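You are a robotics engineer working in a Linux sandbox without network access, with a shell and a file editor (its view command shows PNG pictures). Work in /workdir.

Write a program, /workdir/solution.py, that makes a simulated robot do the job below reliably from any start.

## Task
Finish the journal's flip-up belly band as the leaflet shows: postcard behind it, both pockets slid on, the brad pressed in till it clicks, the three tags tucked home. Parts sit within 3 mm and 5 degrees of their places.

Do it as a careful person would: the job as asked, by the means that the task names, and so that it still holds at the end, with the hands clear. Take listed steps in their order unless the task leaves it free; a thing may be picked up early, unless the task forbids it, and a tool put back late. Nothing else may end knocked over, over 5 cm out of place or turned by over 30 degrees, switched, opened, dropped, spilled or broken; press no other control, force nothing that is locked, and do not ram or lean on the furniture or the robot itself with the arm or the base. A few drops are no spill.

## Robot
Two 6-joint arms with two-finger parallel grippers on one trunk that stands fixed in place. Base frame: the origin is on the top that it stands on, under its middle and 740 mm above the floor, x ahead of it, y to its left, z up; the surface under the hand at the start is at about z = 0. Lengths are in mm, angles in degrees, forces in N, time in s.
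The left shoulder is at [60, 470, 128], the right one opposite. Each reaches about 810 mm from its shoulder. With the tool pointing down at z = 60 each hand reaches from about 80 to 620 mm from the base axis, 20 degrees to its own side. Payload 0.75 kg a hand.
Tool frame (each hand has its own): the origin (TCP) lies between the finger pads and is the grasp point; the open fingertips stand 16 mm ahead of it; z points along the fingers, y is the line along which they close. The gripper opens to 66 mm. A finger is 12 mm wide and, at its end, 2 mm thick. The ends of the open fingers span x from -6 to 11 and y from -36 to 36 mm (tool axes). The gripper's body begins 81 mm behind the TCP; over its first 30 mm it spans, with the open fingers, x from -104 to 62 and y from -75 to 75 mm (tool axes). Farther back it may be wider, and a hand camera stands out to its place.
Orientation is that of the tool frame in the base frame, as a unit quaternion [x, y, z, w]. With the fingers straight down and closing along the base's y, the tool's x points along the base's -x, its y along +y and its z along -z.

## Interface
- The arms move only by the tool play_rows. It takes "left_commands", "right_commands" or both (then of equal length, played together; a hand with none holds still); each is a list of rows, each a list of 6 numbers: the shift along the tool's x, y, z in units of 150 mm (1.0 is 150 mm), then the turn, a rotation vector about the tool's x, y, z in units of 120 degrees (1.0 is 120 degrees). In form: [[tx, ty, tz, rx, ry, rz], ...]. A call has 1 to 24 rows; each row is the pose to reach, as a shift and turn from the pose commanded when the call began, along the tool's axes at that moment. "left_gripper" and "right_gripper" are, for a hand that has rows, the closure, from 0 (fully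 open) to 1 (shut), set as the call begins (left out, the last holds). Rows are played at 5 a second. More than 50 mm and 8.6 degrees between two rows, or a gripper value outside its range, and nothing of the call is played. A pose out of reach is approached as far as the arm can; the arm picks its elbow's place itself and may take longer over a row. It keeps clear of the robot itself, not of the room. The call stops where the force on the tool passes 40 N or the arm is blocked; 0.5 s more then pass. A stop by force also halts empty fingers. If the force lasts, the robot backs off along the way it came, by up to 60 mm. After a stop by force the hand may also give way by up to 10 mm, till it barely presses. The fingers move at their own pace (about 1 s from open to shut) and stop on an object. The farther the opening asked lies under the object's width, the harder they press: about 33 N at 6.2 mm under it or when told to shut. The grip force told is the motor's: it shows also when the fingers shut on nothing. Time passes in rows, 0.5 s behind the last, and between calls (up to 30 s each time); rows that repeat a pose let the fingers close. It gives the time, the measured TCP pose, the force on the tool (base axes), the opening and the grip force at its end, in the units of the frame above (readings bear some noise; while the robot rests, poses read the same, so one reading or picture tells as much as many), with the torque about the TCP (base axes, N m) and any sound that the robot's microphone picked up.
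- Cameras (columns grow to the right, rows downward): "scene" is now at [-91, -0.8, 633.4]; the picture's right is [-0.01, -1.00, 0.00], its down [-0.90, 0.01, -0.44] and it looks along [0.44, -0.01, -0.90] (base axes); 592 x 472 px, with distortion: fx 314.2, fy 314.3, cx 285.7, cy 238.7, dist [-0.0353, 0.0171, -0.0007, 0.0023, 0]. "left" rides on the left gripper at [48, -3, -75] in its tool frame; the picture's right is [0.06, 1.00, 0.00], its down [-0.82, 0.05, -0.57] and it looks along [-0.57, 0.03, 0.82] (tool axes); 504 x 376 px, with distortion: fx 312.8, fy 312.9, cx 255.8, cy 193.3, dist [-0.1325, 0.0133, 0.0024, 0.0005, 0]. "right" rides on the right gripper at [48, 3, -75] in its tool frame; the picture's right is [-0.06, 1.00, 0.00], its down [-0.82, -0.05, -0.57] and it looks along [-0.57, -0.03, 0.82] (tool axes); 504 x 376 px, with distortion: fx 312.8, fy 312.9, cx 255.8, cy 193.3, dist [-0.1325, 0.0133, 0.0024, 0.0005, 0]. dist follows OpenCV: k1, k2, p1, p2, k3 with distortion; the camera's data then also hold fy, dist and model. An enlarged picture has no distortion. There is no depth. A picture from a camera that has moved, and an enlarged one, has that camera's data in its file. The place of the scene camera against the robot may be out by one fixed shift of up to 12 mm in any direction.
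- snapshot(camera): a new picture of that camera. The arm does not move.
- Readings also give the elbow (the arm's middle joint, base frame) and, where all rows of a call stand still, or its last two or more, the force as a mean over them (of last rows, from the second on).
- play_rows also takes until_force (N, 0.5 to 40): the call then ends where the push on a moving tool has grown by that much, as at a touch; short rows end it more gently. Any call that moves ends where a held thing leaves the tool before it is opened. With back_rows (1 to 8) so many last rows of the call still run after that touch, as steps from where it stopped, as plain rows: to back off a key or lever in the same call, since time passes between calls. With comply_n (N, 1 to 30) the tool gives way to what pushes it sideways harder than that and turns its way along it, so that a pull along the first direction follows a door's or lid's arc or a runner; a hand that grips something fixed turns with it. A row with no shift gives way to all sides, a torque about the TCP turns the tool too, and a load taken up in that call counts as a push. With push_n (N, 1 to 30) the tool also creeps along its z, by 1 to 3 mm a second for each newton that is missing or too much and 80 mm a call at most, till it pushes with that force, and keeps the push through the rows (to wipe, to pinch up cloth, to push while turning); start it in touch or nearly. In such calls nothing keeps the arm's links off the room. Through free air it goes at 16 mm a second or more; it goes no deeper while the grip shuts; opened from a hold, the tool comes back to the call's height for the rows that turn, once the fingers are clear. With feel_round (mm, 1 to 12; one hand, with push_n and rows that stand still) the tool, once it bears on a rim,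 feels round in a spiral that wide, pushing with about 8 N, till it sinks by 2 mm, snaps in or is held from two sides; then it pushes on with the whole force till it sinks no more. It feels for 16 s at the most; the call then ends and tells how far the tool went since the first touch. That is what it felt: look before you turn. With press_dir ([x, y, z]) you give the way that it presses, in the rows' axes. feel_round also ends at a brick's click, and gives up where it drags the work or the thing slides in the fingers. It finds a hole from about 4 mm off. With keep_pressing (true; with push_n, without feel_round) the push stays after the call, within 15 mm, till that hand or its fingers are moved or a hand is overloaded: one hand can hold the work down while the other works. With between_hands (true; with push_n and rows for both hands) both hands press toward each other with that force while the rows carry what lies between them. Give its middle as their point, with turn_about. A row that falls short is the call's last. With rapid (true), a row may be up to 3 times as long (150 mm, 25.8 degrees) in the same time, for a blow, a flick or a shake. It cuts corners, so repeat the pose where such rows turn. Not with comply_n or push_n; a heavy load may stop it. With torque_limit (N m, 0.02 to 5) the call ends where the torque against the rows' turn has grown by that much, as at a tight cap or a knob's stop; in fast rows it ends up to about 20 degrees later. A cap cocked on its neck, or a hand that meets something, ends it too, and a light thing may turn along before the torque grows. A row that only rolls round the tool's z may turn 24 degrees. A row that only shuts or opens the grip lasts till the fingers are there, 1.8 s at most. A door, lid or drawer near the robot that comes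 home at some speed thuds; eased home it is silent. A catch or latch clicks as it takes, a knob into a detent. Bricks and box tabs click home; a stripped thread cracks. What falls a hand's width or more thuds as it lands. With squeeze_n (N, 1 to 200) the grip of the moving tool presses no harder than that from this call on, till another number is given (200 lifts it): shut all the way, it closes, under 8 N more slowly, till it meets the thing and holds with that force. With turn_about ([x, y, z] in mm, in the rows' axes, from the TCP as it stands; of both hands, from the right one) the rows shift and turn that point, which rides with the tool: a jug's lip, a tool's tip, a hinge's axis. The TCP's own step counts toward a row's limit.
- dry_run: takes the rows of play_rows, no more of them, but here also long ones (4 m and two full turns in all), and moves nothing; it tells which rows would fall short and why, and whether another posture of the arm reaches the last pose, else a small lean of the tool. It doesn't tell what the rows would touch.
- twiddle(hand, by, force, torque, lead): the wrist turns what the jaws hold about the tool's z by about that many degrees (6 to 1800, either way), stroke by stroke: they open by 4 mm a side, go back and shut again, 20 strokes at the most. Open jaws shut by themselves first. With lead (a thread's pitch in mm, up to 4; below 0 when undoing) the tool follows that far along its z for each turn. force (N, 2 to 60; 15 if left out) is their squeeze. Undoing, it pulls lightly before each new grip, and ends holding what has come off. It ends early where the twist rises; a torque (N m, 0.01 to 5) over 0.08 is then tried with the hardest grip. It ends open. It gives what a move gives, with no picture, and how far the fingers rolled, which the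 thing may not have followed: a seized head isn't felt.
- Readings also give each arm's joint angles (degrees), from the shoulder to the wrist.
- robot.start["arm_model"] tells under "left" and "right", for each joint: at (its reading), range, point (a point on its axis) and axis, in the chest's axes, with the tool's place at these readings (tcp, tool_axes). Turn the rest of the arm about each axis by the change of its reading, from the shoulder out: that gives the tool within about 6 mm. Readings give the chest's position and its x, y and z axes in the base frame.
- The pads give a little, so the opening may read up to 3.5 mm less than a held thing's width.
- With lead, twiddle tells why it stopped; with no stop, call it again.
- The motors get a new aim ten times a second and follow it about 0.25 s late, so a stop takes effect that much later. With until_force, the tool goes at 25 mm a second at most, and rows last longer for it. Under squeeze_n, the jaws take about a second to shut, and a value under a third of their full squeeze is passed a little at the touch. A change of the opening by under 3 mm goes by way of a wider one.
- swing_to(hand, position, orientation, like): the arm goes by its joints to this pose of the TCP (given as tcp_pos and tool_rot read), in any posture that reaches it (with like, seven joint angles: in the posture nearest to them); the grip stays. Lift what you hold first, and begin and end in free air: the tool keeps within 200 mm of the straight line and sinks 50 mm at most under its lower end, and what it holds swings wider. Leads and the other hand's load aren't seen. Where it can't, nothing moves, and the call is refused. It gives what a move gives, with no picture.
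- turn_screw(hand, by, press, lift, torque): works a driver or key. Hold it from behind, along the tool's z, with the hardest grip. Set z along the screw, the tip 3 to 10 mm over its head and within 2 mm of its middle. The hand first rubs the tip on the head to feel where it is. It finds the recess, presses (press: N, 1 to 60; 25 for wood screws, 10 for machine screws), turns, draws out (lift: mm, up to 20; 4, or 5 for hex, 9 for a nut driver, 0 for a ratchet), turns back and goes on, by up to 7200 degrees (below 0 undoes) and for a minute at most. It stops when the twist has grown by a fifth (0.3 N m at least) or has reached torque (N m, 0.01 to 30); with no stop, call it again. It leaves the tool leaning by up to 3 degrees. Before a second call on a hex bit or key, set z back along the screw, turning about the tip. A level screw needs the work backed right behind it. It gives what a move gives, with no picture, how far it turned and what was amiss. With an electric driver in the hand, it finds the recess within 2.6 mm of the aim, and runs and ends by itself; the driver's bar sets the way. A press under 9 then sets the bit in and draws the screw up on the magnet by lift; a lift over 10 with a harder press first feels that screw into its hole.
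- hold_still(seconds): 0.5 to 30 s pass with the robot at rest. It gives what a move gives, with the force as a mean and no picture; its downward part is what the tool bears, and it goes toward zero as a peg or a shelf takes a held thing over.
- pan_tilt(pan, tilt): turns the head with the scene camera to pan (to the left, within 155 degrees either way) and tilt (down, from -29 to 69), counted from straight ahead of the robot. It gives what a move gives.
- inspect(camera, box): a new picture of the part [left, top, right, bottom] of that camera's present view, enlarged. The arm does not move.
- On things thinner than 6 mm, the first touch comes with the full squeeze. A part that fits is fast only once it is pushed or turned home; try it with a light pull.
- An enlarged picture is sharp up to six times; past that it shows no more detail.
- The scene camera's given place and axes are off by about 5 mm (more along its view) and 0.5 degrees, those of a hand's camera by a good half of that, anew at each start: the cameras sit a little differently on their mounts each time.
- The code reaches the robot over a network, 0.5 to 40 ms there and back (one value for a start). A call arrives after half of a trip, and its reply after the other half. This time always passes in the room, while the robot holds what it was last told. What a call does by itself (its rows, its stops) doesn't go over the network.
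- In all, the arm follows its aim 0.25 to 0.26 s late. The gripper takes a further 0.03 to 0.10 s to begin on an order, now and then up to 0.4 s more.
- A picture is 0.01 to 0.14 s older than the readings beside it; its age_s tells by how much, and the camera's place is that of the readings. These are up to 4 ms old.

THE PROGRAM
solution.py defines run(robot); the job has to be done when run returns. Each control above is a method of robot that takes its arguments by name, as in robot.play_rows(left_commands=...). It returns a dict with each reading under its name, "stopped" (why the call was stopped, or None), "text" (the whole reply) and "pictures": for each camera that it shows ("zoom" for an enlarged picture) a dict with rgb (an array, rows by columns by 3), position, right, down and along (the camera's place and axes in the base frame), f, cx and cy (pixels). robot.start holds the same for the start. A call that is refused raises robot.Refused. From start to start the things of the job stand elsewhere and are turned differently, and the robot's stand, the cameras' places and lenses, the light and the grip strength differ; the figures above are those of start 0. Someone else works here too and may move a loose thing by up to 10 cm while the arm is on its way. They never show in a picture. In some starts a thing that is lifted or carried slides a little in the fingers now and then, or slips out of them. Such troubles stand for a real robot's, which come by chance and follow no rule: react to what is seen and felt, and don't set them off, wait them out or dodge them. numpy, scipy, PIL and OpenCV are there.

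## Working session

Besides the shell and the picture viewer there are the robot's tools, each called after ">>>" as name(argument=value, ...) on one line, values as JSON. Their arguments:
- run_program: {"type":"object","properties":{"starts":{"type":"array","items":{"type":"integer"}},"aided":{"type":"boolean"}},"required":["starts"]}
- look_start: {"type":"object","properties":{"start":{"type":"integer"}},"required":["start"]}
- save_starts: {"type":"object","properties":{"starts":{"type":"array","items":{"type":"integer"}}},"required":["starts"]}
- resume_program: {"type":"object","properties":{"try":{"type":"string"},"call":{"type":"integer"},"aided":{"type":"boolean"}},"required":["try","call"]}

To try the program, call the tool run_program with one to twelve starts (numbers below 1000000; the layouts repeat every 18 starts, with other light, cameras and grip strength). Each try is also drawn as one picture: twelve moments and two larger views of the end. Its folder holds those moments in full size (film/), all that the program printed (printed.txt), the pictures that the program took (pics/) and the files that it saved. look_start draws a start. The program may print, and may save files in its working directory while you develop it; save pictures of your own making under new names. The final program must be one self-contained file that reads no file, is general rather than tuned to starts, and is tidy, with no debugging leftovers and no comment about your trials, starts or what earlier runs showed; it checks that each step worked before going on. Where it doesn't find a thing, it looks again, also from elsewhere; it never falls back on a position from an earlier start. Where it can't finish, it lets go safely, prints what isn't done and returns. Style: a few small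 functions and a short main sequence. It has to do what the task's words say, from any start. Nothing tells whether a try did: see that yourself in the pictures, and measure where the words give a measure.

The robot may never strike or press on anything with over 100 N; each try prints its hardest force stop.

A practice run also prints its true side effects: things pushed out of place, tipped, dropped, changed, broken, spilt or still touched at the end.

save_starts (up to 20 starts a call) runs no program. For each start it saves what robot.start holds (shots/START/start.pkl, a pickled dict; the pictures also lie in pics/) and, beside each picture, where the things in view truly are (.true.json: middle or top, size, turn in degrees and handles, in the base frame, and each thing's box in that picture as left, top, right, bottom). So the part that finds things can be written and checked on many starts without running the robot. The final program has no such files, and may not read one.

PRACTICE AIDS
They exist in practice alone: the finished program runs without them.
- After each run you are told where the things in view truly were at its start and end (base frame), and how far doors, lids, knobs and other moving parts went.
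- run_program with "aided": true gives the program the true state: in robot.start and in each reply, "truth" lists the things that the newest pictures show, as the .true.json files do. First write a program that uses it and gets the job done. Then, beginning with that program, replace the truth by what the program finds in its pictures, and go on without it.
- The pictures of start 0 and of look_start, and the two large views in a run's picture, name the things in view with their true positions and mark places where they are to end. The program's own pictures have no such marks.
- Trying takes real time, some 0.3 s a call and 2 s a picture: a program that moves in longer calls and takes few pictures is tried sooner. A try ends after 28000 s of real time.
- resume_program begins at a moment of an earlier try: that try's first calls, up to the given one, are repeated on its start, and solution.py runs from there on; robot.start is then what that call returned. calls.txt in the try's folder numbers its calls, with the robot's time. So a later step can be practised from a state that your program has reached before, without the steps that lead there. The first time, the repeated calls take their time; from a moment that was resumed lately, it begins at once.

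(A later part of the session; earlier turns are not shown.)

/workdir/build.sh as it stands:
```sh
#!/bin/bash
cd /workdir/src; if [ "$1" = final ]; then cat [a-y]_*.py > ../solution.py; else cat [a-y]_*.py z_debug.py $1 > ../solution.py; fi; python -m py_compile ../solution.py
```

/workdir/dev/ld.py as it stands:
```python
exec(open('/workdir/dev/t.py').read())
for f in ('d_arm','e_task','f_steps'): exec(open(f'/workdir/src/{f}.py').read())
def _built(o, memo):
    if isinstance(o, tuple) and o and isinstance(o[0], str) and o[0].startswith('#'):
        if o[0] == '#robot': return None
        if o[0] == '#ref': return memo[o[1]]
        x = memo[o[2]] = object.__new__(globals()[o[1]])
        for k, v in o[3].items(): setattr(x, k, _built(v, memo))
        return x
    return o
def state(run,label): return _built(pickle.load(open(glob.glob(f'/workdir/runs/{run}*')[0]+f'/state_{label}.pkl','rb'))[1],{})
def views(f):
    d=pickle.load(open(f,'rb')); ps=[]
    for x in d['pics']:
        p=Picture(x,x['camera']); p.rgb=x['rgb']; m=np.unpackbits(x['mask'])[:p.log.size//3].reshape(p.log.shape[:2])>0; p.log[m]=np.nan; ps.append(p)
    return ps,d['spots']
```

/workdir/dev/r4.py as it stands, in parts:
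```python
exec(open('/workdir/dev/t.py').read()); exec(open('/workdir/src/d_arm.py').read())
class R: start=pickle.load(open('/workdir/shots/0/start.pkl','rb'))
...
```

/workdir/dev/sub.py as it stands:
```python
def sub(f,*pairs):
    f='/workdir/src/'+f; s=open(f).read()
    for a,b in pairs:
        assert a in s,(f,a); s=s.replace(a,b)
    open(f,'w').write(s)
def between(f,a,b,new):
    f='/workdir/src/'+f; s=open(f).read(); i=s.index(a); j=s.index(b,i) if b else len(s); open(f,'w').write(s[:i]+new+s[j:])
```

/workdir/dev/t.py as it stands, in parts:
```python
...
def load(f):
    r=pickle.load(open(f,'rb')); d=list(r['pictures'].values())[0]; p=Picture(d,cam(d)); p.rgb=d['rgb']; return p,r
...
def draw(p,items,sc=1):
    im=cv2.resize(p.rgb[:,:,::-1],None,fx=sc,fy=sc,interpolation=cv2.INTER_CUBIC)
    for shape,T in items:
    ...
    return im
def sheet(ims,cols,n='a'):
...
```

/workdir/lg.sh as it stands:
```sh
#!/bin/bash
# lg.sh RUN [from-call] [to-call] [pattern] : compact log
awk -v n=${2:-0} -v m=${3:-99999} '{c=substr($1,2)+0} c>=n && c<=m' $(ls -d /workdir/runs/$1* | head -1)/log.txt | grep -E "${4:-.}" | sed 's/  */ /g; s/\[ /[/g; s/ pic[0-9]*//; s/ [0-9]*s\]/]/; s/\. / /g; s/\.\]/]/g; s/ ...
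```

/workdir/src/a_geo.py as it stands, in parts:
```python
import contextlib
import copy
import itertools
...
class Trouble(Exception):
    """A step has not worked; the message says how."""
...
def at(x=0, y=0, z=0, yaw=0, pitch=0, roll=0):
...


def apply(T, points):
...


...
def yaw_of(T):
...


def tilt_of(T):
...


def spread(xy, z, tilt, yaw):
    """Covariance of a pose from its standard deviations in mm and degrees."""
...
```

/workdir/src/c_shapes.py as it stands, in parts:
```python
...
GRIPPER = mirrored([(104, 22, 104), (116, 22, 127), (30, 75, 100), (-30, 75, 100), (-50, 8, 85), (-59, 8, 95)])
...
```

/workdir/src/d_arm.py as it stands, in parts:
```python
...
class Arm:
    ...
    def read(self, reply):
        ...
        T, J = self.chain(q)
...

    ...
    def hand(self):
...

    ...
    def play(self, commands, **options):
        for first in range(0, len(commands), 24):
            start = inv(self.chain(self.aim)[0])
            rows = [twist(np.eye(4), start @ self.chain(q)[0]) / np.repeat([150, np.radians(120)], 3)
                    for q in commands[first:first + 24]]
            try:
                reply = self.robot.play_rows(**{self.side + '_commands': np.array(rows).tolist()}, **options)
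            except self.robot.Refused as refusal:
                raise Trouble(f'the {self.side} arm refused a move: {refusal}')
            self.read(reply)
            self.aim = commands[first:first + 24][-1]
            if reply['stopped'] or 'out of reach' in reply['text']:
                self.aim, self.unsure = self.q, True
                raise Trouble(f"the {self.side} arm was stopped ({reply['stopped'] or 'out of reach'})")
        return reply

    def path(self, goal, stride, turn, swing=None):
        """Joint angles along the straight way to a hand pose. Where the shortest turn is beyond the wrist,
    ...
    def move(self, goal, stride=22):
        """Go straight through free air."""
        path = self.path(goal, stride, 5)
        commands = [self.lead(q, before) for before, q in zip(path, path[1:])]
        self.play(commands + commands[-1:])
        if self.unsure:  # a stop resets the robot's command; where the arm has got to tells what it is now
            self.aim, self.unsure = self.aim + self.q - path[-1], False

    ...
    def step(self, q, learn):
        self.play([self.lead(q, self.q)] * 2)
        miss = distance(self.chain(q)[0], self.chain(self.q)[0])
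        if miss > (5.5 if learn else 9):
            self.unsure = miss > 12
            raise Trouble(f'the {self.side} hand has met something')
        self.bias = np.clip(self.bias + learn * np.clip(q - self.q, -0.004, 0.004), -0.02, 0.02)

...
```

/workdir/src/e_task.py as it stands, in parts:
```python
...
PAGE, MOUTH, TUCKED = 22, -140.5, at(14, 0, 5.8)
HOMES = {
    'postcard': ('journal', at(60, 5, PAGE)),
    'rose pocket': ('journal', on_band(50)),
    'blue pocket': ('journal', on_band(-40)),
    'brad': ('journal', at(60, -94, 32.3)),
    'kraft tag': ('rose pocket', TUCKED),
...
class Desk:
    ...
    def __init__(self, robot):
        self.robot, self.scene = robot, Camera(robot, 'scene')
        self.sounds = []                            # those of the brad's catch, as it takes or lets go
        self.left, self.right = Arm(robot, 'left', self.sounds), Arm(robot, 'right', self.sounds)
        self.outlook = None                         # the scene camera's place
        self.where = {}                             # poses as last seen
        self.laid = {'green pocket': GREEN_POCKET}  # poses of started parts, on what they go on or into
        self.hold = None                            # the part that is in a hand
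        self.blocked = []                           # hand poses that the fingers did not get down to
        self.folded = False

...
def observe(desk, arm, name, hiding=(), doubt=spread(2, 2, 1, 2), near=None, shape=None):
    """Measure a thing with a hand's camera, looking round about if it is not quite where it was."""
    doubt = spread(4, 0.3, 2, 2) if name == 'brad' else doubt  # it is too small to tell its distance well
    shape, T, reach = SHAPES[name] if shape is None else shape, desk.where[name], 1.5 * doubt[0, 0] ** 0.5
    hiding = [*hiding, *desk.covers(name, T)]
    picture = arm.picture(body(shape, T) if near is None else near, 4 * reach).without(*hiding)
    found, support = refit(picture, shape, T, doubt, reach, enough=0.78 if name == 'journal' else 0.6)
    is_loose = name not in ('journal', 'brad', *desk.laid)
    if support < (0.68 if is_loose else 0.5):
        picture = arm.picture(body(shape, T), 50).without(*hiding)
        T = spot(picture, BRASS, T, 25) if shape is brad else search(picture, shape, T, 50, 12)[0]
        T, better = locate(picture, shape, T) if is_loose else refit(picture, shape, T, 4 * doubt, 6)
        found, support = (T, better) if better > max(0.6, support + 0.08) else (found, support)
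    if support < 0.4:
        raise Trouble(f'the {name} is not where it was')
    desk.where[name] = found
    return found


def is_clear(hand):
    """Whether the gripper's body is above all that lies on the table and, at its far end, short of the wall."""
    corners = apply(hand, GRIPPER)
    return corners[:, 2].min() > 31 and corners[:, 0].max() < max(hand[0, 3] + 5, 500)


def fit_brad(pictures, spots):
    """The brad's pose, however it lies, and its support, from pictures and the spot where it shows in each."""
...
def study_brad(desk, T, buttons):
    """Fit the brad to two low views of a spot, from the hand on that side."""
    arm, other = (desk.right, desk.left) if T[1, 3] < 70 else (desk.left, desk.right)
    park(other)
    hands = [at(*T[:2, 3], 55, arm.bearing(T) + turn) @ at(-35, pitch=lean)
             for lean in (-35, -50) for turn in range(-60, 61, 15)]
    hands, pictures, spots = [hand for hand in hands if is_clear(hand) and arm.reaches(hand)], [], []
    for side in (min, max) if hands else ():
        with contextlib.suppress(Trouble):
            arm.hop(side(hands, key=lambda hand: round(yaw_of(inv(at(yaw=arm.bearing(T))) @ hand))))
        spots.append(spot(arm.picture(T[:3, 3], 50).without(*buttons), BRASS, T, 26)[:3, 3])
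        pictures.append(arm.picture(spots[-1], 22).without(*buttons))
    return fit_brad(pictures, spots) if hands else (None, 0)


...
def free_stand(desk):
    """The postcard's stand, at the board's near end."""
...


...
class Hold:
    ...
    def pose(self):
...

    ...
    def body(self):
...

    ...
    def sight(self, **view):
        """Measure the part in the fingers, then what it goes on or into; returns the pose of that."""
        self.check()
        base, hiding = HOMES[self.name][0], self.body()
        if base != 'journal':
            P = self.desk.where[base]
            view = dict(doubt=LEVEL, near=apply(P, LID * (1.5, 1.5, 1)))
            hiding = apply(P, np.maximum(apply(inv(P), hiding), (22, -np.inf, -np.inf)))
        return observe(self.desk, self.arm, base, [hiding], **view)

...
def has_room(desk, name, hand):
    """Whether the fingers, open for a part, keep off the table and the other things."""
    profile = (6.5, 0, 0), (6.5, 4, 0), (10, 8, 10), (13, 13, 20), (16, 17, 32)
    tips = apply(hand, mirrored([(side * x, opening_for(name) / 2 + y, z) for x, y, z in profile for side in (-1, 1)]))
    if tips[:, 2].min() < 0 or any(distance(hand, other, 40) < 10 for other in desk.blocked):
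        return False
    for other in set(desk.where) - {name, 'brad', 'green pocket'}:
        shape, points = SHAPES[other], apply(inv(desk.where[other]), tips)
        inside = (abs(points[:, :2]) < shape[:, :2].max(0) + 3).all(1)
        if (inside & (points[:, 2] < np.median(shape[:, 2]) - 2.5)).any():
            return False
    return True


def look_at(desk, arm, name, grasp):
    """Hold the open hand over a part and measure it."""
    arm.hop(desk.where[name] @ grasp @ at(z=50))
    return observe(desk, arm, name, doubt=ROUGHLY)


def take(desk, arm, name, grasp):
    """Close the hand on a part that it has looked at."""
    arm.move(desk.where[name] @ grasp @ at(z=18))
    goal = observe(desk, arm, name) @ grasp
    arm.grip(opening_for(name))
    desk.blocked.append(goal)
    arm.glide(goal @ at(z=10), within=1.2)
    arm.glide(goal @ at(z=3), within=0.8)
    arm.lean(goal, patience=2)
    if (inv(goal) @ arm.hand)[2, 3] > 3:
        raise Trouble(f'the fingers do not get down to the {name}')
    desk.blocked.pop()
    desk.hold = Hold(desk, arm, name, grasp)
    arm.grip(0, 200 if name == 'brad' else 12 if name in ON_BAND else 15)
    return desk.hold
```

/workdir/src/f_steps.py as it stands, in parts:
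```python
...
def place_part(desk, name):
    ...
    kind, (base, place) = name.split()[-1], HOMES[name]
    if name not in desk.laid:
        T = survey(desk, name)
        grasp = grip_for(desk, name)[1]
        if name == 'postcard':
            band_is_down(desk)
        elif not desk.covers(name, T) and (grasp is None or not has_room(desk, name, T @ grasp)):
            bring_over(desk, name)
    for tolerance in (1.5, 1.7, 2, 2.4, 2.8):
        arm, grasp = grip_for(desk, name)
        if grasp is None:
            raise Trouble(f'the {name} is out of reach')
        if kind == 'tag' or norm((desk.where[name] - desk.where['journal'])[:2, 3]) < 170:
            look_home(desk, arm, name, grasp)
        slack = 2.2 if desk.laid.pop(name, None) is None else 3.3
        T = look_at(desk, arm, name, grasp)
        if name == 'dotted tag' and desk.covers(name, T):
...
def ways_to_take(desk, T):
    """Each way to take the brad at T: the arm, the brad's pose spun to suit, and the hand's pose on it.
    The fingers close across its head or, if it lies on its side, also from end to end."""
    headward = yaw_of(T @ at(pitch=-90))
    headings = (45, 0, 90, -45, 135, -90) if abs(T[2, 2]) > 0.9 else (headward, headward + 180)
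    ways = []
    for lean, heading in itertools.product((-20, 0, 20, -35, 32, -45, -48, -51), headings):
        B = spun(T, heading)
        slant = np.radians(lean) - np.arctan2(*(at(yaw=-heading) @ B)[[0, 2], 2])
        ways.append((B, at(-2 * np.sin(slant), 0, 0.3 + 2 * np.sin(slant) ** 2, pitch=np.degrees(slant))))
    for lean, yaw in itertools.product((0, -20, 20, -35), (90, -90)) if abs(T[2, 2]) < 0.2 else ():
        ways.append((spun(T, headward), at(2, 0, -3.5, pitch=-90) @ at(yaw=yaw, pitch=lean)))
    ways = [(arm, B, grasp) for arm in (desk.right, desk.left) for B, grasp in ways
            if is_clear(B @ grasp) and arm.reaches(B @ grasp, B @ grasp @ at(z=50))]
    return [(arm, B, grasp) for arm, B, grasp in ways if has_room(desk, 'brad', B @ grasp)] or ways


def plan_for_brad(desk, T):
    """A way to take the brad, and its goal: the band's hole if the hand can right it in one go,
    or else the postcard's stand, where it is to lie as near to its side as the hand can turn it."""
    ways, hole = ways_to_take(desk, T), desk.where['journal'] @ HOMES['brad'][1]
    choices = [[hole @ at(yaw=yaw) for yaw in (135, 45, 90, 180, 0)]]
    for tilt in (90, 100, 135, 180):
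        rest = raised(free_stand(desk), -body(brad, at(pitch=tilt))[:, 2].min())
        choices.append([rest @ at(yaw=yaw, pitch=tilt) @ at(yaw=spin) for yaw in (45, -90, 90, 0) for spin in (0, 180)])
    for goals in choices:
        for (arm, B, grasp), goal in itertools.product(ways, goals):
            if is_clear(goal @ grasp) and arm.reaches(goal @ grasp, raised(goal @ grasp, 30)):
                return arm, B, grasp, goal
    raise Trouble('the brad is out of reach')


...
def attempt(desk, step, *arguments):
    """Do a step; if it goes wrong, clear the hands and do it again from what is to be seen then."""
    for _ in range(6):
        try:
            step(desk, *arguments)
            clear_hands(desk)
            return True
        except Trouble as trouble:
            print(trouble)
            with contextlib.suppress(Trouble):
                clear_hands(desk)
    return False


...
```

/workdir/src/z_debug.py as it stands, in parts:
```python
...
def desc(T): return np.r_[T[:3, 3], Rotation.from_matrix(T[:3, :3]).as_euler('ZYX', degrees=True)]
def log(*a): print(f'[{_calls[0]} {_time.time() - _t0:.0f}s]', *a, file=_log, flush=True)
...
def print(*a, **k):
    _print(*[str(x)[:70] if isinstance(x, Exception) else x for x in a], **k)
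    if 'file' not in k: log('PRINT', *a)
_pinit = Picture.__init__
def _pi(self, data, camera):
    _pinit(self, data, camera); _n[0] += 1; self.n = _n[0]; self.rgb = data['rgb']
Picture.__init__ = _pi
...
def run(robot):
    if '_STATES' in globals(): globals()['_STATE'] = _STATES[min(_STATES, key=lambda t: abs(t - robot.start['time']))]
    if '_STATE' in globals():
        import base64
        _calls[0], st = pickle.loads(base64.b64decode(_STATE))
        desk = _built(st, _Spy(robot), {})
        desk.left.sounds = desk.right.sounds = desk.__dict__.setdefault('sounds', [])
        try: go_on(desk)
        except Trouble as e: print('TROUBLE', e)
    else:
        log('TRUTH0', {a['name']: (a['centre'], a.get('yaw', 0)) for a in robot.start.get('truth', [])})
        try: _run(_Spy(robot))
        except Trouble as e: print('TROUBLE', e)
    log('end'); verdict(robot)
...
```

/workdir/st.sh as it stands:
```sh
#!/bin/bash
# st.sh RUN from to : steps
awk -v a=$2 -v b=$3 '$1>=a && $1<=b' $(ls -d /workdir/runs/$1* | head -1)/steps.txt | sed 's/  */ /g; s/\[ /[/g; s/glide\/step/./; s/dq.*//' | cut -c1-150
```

```bash
cd /workdir; cat > /tmp/e.py <<'E'
exec(open('/workdir/dev/sub.py').read())
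sub('e_task.py',('''        base, hiding = HOMES[self.name][0], self.body()
''','''        base, hiding = HOMES[self.name][0], self.body()
        if self.name == 'postcard' and self.pose[2, 3] < PAGE + 12:  # this low it hides too much of the journal
            return self.desk.where[base]
'''))
sub('d_arm.py',('''        path = self.path(goal, stride, 5)
        commands''','''        path = self.path(goal, stride, 5)
        self.bias[:3] *= 0.5
        commands'''),('''        if miss > (5.5 if learn else 9):
            self.unsure = miss > 12
''','''        if miss > (6 if learn else 9):
            self.unsure, self.bias = miss > 12, np.zeros(6)
'''))
sub('f_steps.py',("for tolerance in (1.5, 1.7, 2, 2.4, 2.8):","for tolerance in (2, 2, 2.4, 2.8) if name in desk.laid else (1.5, 1.7, 2, 2.4, 2.8):"))
E
python /tmp/e.py; for s in 16 2; do ./lg.sh 049_start$s 300 9999 'BRAD|PLAN|PRINT|NOTE|true brass' | grep -v 'sup 0.[0-4]' | awk '!(/true brass/ && ++n%1==0 && 0)' | cut -c1-110 | head -48; echo; done
```

```text
[307] BRAD 2 sup 0.82 (array([224.8, -298.1, 15.6]), 179, 118)
[307] PLAN right take [224 -299 15 46 32 2] put [185 -187 22 -42 -48 -0] tilt 100
[328] true brass brad [218.0, -299.0, 38.0] -139.0 179 [27.0, 49.0]
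[332] true brass brad [177.0, -185.0, 33.0] 106.0 96 [23.0, 42.0]
[345] true brass brad [175.0, -182.0, 23.0] 60.0 92 [13.0, 32.0]
[359] BRAD 2 sup 0.94 (array([183.2, -184.7, 23.8]), 92, -40)
[359] PLAN right take [184 -186 22 140 -48 0] put [147 41 34 -61 44 0] tilt 0
[385] true brass brad [173.0, -183.0, 44.0] 60.0 92 [34.0, 53.0]
[389] PRINT DROP brad at 0.47
[394] true brass brad [133.0, -84.0, 11.0] -26.0 180 [0.0, 21.0]
[410] BRAD 2 sup 0.99 (array([139.3, -84.2, 7.2]), 180, -21)
[410] PLAN right take [139 -85 6 45 32 -0] put [185 -187 22 -42 -48 0] tilt 100
[433] PRINT the fingers do not get down to the brad
[453] BRAD 2 sup 0.89 (array([139.7, -84.3, 7.2]), 179, 11)
[453] PLAN right take [139 -84 6 0 32 0] put [185 -187 22 -42 -47 -0] tilt 100
[462] PRINT the right hand has met something
[482] BRAD 2 sup 0.94 (array([139.5, -84.2, 7.4]), 180, -23)
[482] PLAN right take [140 -85 6 90 32 -0] put [186 -196 22 -40 -48 -0] tilt 100
[490] PRINT the right hand has met something
[510] BRAD 2 sup 0.89 (array([139.4, -84.1, 7.3]), 180, -32)
[510] PLAN right take [139 -83 6 -45 32 0] put [186 -196 22 -40 -48 -0] tilt 100
[520] PRINT the right hand has met something
[540] BRAD 2 sup 0.89 (array([139.4, -84.1, 7.2]), 179, -20)
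[540] PLAN right take [140 -85 6 135 32 -0] put [186 -196 22 -40 -49 0] tilt 100
[542] PRINT the right arm was stopped (out of reach)
[561] BRAD 2 sup 0.93 (array([139.5, -84.1, 7.1]), 180, 136)
[561] PLAN right take [140 -85 6 135 32 0] put [186 -196 22 -40 -48 0] tilt 100
[563] PRINT the right arm was stopped (out of reach)
[581] BRAD 2 sup 0.89 (array([139.4, -84 , 7.2]), 180, 13)
[581] PLAN right take [140 -85 6 135 32 -0] put [186 -196 22 -40 -48 -0] tilt 100
[583] PRINT the right arm was stopped (out of reach)
[602] PRINT the right arm was stopped (out of reach)
[664] PRINT the brad is not to be seen
[723] PRINT the brad is not to be seen
[781] PRINT the brad is not to be seen
[781] PRINT Not done: brad
[781] PRINT END fern 0.0,-0.3,0,-1; rose 0.7,-0.4,0,1; blue 0.3,0.1,0,0; brass -; kraft -; striped -; dotted -

[425] BRAD 2 sup 0.93 (array([151.7, -275.7, 23.1]), 2, -40)
[425] PLAN right take [152 -275 24 44 -20 2] put [147 31 33 28 -20 0] tilt 0
[444] true brass brad [157.0, -277.0, 41.0] -90.0 0 [30.0, 51.0]
[447] PRINT DROP brad at 0.42
[452] true brass brad [154.0, -154.0, 26.0] -96.0 0 [15.0, 36.0]
[468] BRAD 2 sup 1.03 (array([148.5, -154.6, 28.9]), 0, 23)
[468] PLAN right take [149 -154 29 45 -20 0] put [147 31 33 28 -20 0] tilt 0
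[488] true brass brad [155.0, -157.0, 46.0] -96.0 2 [35.0, 56.0]
[491] PRINT DROP brad at 0.18
[496] true brass brad [155.0, -127.0, 18.0] -85.0 22 [4.0, 32.0]
[512] BRAD 2 sup 0.96 (array([148.1, -128.4, 21.1]), 23, -131)
[512] PLAN right take [148 -129 21 45 -20 2] put [146 30 32 28 3 0] tilt 0
[535] true brass brad [155.0, -127.0, 40.0] -84.0 23 [25.0, 54.0]
[538] PRINT DROP brad at 0.36
[543] true brass brad [125.0, -78.0, 11.0] -56.0 180 [0.0, 21.0]
[572] BRAD 2 sup 1.00 (array([119.8, -78.9, 6.1]), 179, 161)
[572] PLAN right take [119 -80 5 45 32 1] put [163 -177 22 -45 -48 0] tilt 100
[594] PRINT the fingers do not get down to the brad
[614] BRAD 2 sup 0.91 (array([119.8, -78.8, 6.1]), 179, 162)
[614] PLAN right take [119 -79 5 0 32 0] put [163 -177 22 -45 -49 -0] tilt 100
[623] PRINT the right hand has met something
[627] true brass brad [125.0, -79.0, 11.0] -56.0 180 [0.0, 21.0]
[643] BRAD 2 sup 0.89 (array([119.4, -79.2, 6.3]), 180, 138)
[643] PLAN right take [119 -80 5 90 32 0] put [163 -194 22 -41 -48 -0] tilt 100
[651] PRINT the right hand has met something
[671] BRAD 2 sup 0.95 (array([119.4, -79.5, 6.4]), 179, 167)
[671] PLAN right take [119 -79 6 -45 32 -0] put [163 -194 22 -41 -48 0] tilt 100
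[700] true brass brad [125.0, -80.0, 28.0] -56.0 179 [17.0, 38.0]
[704] true brass brad [164.0, -195.0, 31.0] -101.0 95 [21.0, 41.0]
[719] true brass brad [163.0, -189.0, 23.0] -120.0 92 [13.0, 32.0]
[733] BRAD 2 sup 0.92 (array([160.9, -192.4, 22.1]), 92, -40)
[733] PLAN right take [162 -193 21 140 -48 0] put [145 31 34 -62 44 0] tilt 0
[756] true brass brad [164.0, -189.0, 44.0] -116.0 91 [35.0, 53.0]
[762] true brass brad [154.0, 29.0, 57.0] -56.0 4 [46.0, 68.0]
[769] true brass brad [153.0, 29.0, 51.0] -56.0 5 [39.0, 62.0]
[785] PRINT the brad has not clicked in
[788] true brass brad [152.0, 31.0, 30.0] -55.0 0 [19.0, 40.0]
[804] BRAD 2 sup 0.65 (array([145.5, 30.1, 33.5]), 95, -37)
[858] PRINT the brad is not to be seen
[901] BRAD 2 sup 0.88 (array([145.8, 30.1, 33.5]), 1, 121)
[901] PLAN right take [146 31 34 45 -20 -1] put [146 30 33 28 -20 -0] tilt 0
[929] true brass brad [151.0, 29.0, 51.0] -55.0 0 [40.0, 61.0]
[931] true brass brad [150.0, 29.0, 51.0] -69.0 3 [40.0, 62.0]
[932] true brass brad [150.0, 30.0, 51.0] -69.0 3 [40.0, 63.0]
[935] true brass brad [150.0, 30.0, 45.0] -70.0 5 [34.0, 57.0]
[946] NOTE {'heard': 'snap'}
[951] PRINT The belly band is finished.
[951] PRINT END fern -0.7,-1.5,0,0; rose -0.3,-0.6,0,0; blue -0.1,-2.1,0,-2; brass -0.7,-0.3,0,0; kraft -; str
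```

```bash
cd /workdir; ./st.sh 049_start16 418 433 | cut -c1-110; ./st.sh 049_start16 458 462| cut -c1-110; ./st.sh 049_start16 487 490| cut -c1-110; ./st.sh 049_start16 517 520| cut -c1-110;  ./st.sh 049_start16 540 543| cut -c1-110; ./lg.sh 049_start16 394 402 'look_for'; ./lg.sh 049_start16 410 420 'observe'; grep -h "NOTE" runs/049_start16/log.txt | head -3; grep -A3 -m1 -i "out of reach" runs/049_start16/calls.txt
```

```text
418 r . at [144.1 -81.1 14. 44.4 38.1 -1. ] w 27.8 g 0 F [1.1 1.6 0.9] err [0.3 -1.5 -2.6] 
419 r . at [142.7 -82.1 13.7 45.2 38.6 -0.1] w 27.8 g 0 F [2.5 5.4 -1. ] err [0.4 -1.5 -0.8] 
420 r . at [142.3 -82. 13.9 45. 38.6 -0.1] w 27.8 g 0 F [2.3 4.8 -0.7] err [0.1 -1.4 -0.6] 
421 r . at [142.4 -81.3 13.7 45. 38.5 0.2] w 27.8 g 0 F [1.6 5.4 -1.7] err [0.1 -0.8 -0.9] 
422 r . at [142.1 -81.7 12.7 45.3 38.1 0.6] w 27.8 g 0 F [3.2 7.2 1.2] err [1.3 0.8 1.4] 
423 r . at [140.9 -82. 11.1 45.1 37.7 0.6] w 27.8 g 0 F [3.2 5.1 2.3] err [1.8 1.6 2.1] 
424 r . at [141.1 -82.5 10.8 45.1 37.7 0.5] w 27.8 g 0 F [2.1 1.2 8.9] err [2. 1.2 1.8] 
425 r . at [141.1 -82.7 11. 45.1 37.7 0.4] w 27.8 g 0 F [3.4 3.8 11. ] err [1.9 0.9 1.9] 
426 r . at [141.1 -82.8 11. 45.1 37.7 0.3] w 27.8 g 0 F [2.3 4.5 14.1] err [1.9 0.8 1.9] 
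427 r . at [141. -82.9 11. 45.1 37.7 0.3] w 27.8 g 0 F [3.7 6.1 13.8] err [1.8 0.7 1.9] 
428 r . at [140.7 -82.9 11. 45.1 37.7 0.4] w 27.8 g 0 F [4.8 3.7 14.9] err [1.6 0.7 2. ] 
429 r . at [140.6 -83. 11.2 45.1 37.7 0.4] w 27.8 g 0 F [2.9 0.9 12.6] err [1.5 0.6 2.2] 
430 r . at [140.4 -82.9 11. 45.1 37.7 0.4] w 27.8 g 0 F [4.9 5.2 16.2] err [1.2 1. 2.1] 
431 r . at [140. -82.5 9.9 44.7 37.5 0.4] w 27.8 g 0 F [5.6 6. 16.6] err [2.2 2.4 3.2] 
432 r . at [139.9 -82.5 9.7 44.9 37.4 0.5] w 27.8 g 0 F [6. 9.8 15.5] err [2.1 2.4 3.1] 
433 r . at [139.9 -82.7 9.8 45. 37.4 0.6] w 27.8 g 0 F [5.7 9.3 15.8] err [2.1 2.2 3.1] 
459 r take/move at [141.3 -87. 16.3 0.4 36. -0.2] w 65.9 g 0 F [0.8 -0.2 0.7]
461 r take/grip at [141.1 -87.5 15.4 0.2 36.1 -0.4] w 27.8 g 0 F [1.7 1. 1.5]
462 r . at [136. -89.1 9.7 -0. 35.4 -0.8] w 27.8 g 0 F [2.9 3.9 -1.2] err [-6. -3.4 -5.5] 
487 r take/move at [133.8 -81.2 13.5 90.9 32.2 0.9] w 65.7 g 0 F [0.3 6.1 -1.7]
489 r take/grip at [134.7 -82.1 13.4 90.7 32.2 1.1] w 28.0 g 0 F [0.5 5. -1.5]
490 r . at [133.4 -87.1 7.2 90.1 32.6 0.8] w 28.0 g 0 F [1.3 6.2 -0.2] err [-2.3 -5.5 -7.2] 
518 r take/grip at [141.7 -90.5 16.9 -45.3 30.2 -0.6] w 27.8 g 0 F [-1.7 -1.8 0. ]
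519 r . at [139.2 -89.7 14.5 -45.2 29. -0.3] w 27.8 g 0 F [0.1 1.4 -0.8] err [-2.4 -1.2 -1.8] 
520 r . at [138. -89. 12.1 -44.7 27.5 0.4] w 27.8 g 0 F [0.2 -1.4 -1.9] err [-3.7 -2.6 -3.5] 
541 r hop/move at [153.1 -108.8 69.5 138. -34.9 2.5] w 65.9 g 0 F [-0.2 -0.9 -3. ]
543 r park/move at [119.3 -83.3 69.9 137.5 17.4 3.9] w 65.9 g 0 F [0.5 -0.5 -2.1]
[395] fit110 look_for journal sup 0.91 at [254.8 70.8 0 -106.4 0 0 ] d [-8.1 -0 0 0 -0 -0 ]
[397] fit111 look_for board sup 1.00 at [267.8 -211.8 -2.2 93 -0.1 -0 ] d [-0 0 -2.2 0.1 -0 -0 ]
[399] fit112 look_for dotted tag sup 0.89 at [249 -256.2 15.2 96.1 -0.7 0 ] d [-0.1 -0 0.3 0.5 0.1 0.3]
[414] fit115 observe brad sup 0.71 at [138.8 -84.2 7.3 -135 -4.5 -179.6] d [-0.5 -0 0 -3.4 3.2 -0 ]
[416] fit116 observe brad sup 0.83 at [138.6 -84.1 7.4 -135 -6.1 179.7] d [-0.1 0.1 0.2 -0.6 1.6 -0.1]
```

```bash
cd /workdir; python - <<'E'
exec(open('/workdir/dev/ld.py').read())
ims=[]
for r,n in (('049_start2',804),('049_start2',901),('049_start16',410)):
    ps,sp=views(f'runs/{r}/views{n}.pkl'); T,s=fit_brad(ps,sp); ims+=[draw(p,[(brad,T)],.8) for p in ps]
import os
for k in sorted(int(os.path.basename(f)[3:-4]) for f in glob.glob('runs/049_start16/fit*.pkl')):
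    d=pickle.load(open(f'runs/049_start16/fit{k}.pkl','rb'))
    if d['name']=='brad' and d['by']=='observe' and d['T'][2,3]<10 and len(ims)<12: ims.append(cv2.resize(d['pics'][0]['rgb'][...,::-1],None,fx=.8,fy=.8))
sheet(ims,4)
E
```

```text
(no output)
```

View /workdir/pics/a.png

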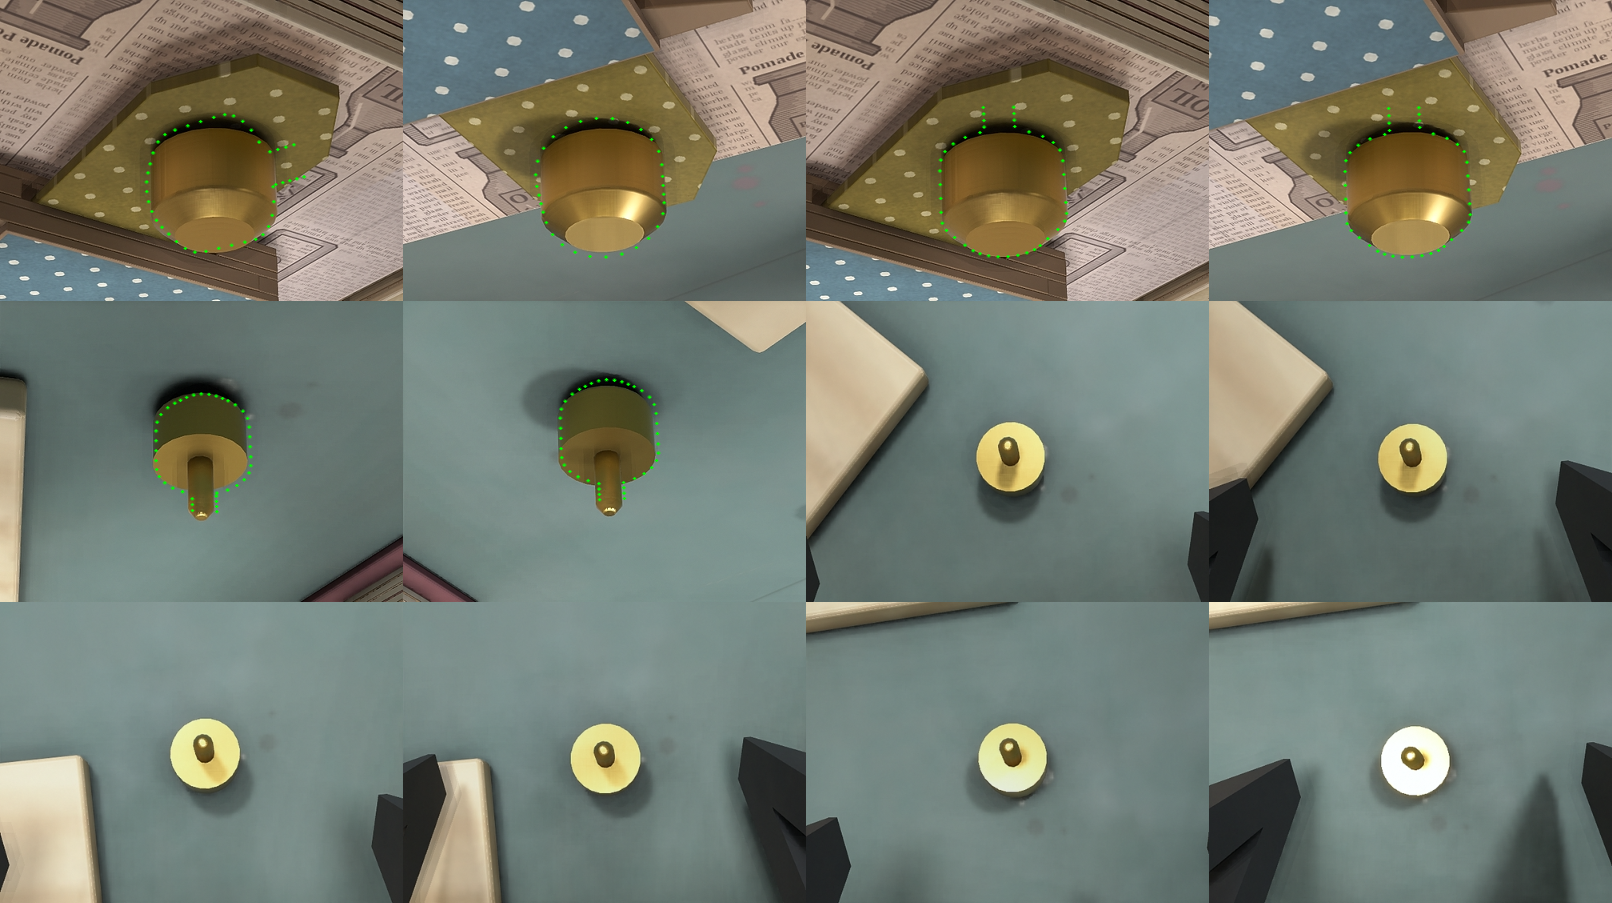

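```bash
cd /workdir; cat > /tmp/e.py <<'E'
exec(open('/workdir/dev/sub.py').read())
sub('e_task.py',("spread(4, 0.3, 2, 2) if name == 'brad' else doubt  # it is too small to tell its distance well","spread(4, 0.3, 0.3, 0.3) if name == 'brad' else doubt  # one view tells little of its distance and tilt"),
('''def is_clear(hand):
    """Whether the gripper's body is above all that lies on the table and, at its far end, short of the wall."""
    corners = apply(hand, GRIPPER)
    return corners[:, 2].min() > 31 and corners[:, 0].max() < max(hand[0, 3] + 5, 500)
''','''def is_clear(desk, hand):
    """Whether the gripper's body is above all that lies on the table and keeps off the trunk and the wall."""
    corners = apply(hand, GRIPPER)
    over_journal = (abs(apply(inv(desk.where['journal']), corners)[:, :2]) < 135).all(1)
    return ((corners[:, 2] > np.where(over_journal, 45, 31)).all() and norm(corners[:, :2], axis=1).min() > 55
            and corners[:, 0].max() < max(hand[0, 3] + 5, 500))
'''),("if is_clear(hand) and","if is_clear(desk, hand) and"),
("        self.blocked = []                           # hand poses that the fingers did not get down to\n","        self.tried = collections.defaultdict(list)  # grasps that were tried on a part since it was last held\n"),
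("for other in desk.blocked):","for other in desk.tried[name]):"),
("    desk.blocked.append(goal)\n",""),("    desk.blocked.pop()\n","    desk.tried[name].clear()\n"),
('''    """Hold the open hand over a part and measure it."""
''','''    """Hold the open hand over a part and measure it."""
    desk.tried[name].append(desk.where[name] @ grasp)
'''),
('''    """Whether the fingers, open for a part, keep off the table and the other things."""''','''    """Whether the fingers, open for a part, keep off the table and the other things, and have not failed there."""'''))
sub('f_steps.py',("is_clear(B @ grasp)","is_clear(desk, B @ grasp)"),("is_clear(goal @ grasp)","is_clear(desk, goal @ grasp)"))
sub('a_geo.py',("import contextlib\n","import collections\nimport contextlib\n"))
sub('z_debug.py',("        desk.left.sounds = desk.right.sounds = desk.__dict__.setdefault('sounds', [])\n","        desk.left.sounds = desk.right.sounds = desk.__dict__.setdefault('sounds', []); desk.__dict__.setdefault('tried', collections.defaultdict(list))\n"))
E
python /tmp/e.py; cat > dev/r5.py <<'E'
exec(open('/workdir/dev/ld.py').read())
for run,lab in (('049_start16','blue'),('049_start2','blue'),('049_start8','right'),('049_start12','right')):
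    d=state(run,lab); d.tried=collections.defaultdict(list); print(run)
    S=free_stand(d); J=d.where['journal']; gap=apply(J,(135,-100,0))
    for T in (at(*gap[:2],7,0,180),at(*gap[:2],8,0,92),at(*gap[:2],8,90,92),at(*gap[:2],8,200,92),at(*gap[:2],8,-60,92),at(*apply(J,(95,-95,29)),0,180),at(*apply(J,(95,-95,30)),0,92),at(-46,-134,8,100,92),at(*S[:2,3],22,0,180),at(*S[:2,3],23,yaw_of(S)+45,92),at(*S[:2,3],23,yaw_of(S)+45,140)):
        t=time.time()
        try: a,B,g,goal=plan_for_brad(d,T); print('  ',desc(T).round(),a.side[0],'take',desc(B@g).round()[3:],'room',has_room(d,'brad',B@g),'put',desc(goal@g).round(),round(tilt_of(goal)),f'{time.time()-t:.0f}s')
        except Trouble as e: print('  ',desc(T).round(),e)
E
python dev/r5.py | sed 's/  */ /g; s/\. / /g; s/\.\]/]/g'
```

```text
049_start16
 [120 -30 7 180 0 180] r take [ 90 -20 0] room True put [ 184 -186 23 138 25 0] 135 0s
 [120 -30 8 180 88 180] r take [ 89 -20 2] room True put [ 182 -184 21 48 -20 0] 90 0s
 [ 120 -30 8 -90 88 -180] r take [ 90 -20 0] room True put [ 186 -188 21 -42 -22 0] 90 0s
 [120 -30 8 20 88 180] r take [-160 -20 0] room False put [ 186 -188 21 -42 -22 0] 90 0s
 [120 -30 8 120 88 180] r take [120 -45 0] room True put [ 185 -187 22 138 -43 0] 90 0s
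 [136 6 28 180 0 180] r take [ 0 32 0] room True put [ 185 -187 22 -42 -48 0] 100 0s
 [136 6 29 180 88 180] r take [180 -48 0] room True put [146 41 34 -61 45 1] 1 0s
 [ -46 -134 8 -80 88 -180] r take [100 -20 0] room True put [ 186 -188 21 -42 -22 0] 90 0s
 [ 184 -186 22 180 0 180] r take [ 45 -51 -0] room True put [ 185 -187 21 138 39 0] 90 1s
 [ 184 -186 23 138 88 -180] r take [138 -48 0] room True put [146 41 34 -61 45 1] 1 1s
 [ 184 -186 23 138 40 180] r take [138 -20 -0] room True put [ 186 -187 21 138 30 0] 90 0s
049_start2
 [118 -39 7 180 0 180] r take [-90 32 0] room True put [ 163 -176 22 -45 -48 0] 100 0s
 [118 -39 8 180 88 180] r take [ 89 -20 2] room True put [ 160 -173 21 45 -20 0] 90 0s
 [ 118 -39 8 -90 88 -180] r take [ 90 -20 0] room True put [ 164 -177 21 -45 -22 -0] 90 0s
 [118 -39 8 20 88 180] r take [-160 -20 0] room False put [ 164 -177 21 -45 -22 -0] 90 0s
 [118 -39 8 120 88 180] r take [120 -45 0] room True put [ 163 -177 22 135 -43 0] 90 0s
 [135 -3 28 180 0 180] r take [ 90 -51 -0] room True put [ 164 -177 21 135 39 0] 90 1s
 [135 -3 29 180 88 180] r take [180 -48 0] room True put [145 32 33 -61 44 1] 1 0s
 [ -46 -134 8 -80 88 -180] r take [100 -20 0] room True put [ 164 -177 21 -45 -22 -0] 90 0s
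 [ 162 -176 22 180 0 180] r take [ 45 -51 -0] room True put [ 164 -177 21 135 39 0] 90 1s
 [ 162 -176 23 135 88 180] r take [135 -48 0] room True put [145 32 33 -61 44 1] 1 1s
 [ 162 -176 23 135 40 180] r take [135 -20 -0] room True put [ 164 -177 21 135 30 0] 90 0s
049_start8
 [227 -69 7 180 0 180] r take [-45 32 0] room True put [ 186 -179 22 -43 -48 -0] 100 0s
 [227 -69 8 180 88 180] r take [ 89 -35 2] room True put [ 183 -176 21 47 -35 0] 90 0s
 [ 227 -69 8 -90 88 -180] r take [ 90 -35 0] room True put [ 186 -180 21 -43 -37 0] 90 0s
 [227 -69 8 20 88 180] r take [-70 0 2] room True put [ 183 -176 21 47 0 0] 90 0s
 [227 -69 8 120 88 180] r take [-60 -20 0] room True put [ 187 -180 21 -43 -22 0] 90 0s
 [213 -32 29 180 0 180] r take [ 45 -51 -0] room True put [ 186 -180 21 137 39 0] 90 1s
 [213 -32 30 180 88 180] r take [180 -48 0] room True put [195 -0 34 -16 44 -0] 0 0s
 [ -46 -134 8 -80 88 -180] r take [100 -20 0] room True put [ 187 -180 21 -43 -22 0] 90 0s
 [ 185 -179 22 180 0 180] r take [ 45 -51 -0] room True put [ 186 -180 21 137 39 0] 90 1s
 [ 185 -179 23 137 88 180] r take [137 -48 0] room True put [195 -0 34 -16 44 -0] 0 0s
 [ 185 -179 23 137 40 180] r take [137 -20 0] room True put [ 187 -180 21 137 30 0] 90 0s
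049_start12
 [181 -48 7 180 0 180] r take [-90 32 0] room True put [ 237 -141 22 -49 -48 -0] 100 0s
 [181 -48 8 180 88 180] r take [90 0 2] room True put [ 235 -138 21 41 0 0] 90 0s
 [ 181 -48 8 -90 88 -180] r take [ 90 -20 0] room True put [ 238 -142 21 -49 -22 0] 90 0s
 [181 -48 8 20 88 180] r take [111 -20 -2] room True put [ 240 -141 21 86 -20 0] 90 0s
 [181 -48 8 120 88 180] r take [120 -20 0] room True put [ 238 -142 21 131 -18 0] 90 0s
 [188 -9 29 180 0 180] r take [ 45 -51 -0] room True put [ 235 -141 21 -4 39 0] 90 1s
 [188 -9 30 180 88 180] r take [180 -48 0] room True put [190 27 34 -48 44 -0] 0 0s
 [ -46 -134 8 -80 88 -180] r take [100 -20 0] room True put [ 238 -142 21 -49 -22 0] 90 0s
 [ 237 -141 22 180 0 180] r take [ 45 -51 -0] room True put [ 235 -141 21 -4 39 0] 90 1s
 [ 237 -141 23 131 88 180] r take [131 -48 0] room True put [190 27 34 -48 44 -0] 0 0s
 [ 237 -141 23 131 40 180] r take [131 -20 0] room True put [ 238 -142 21 131 30 0] 90 0s
```

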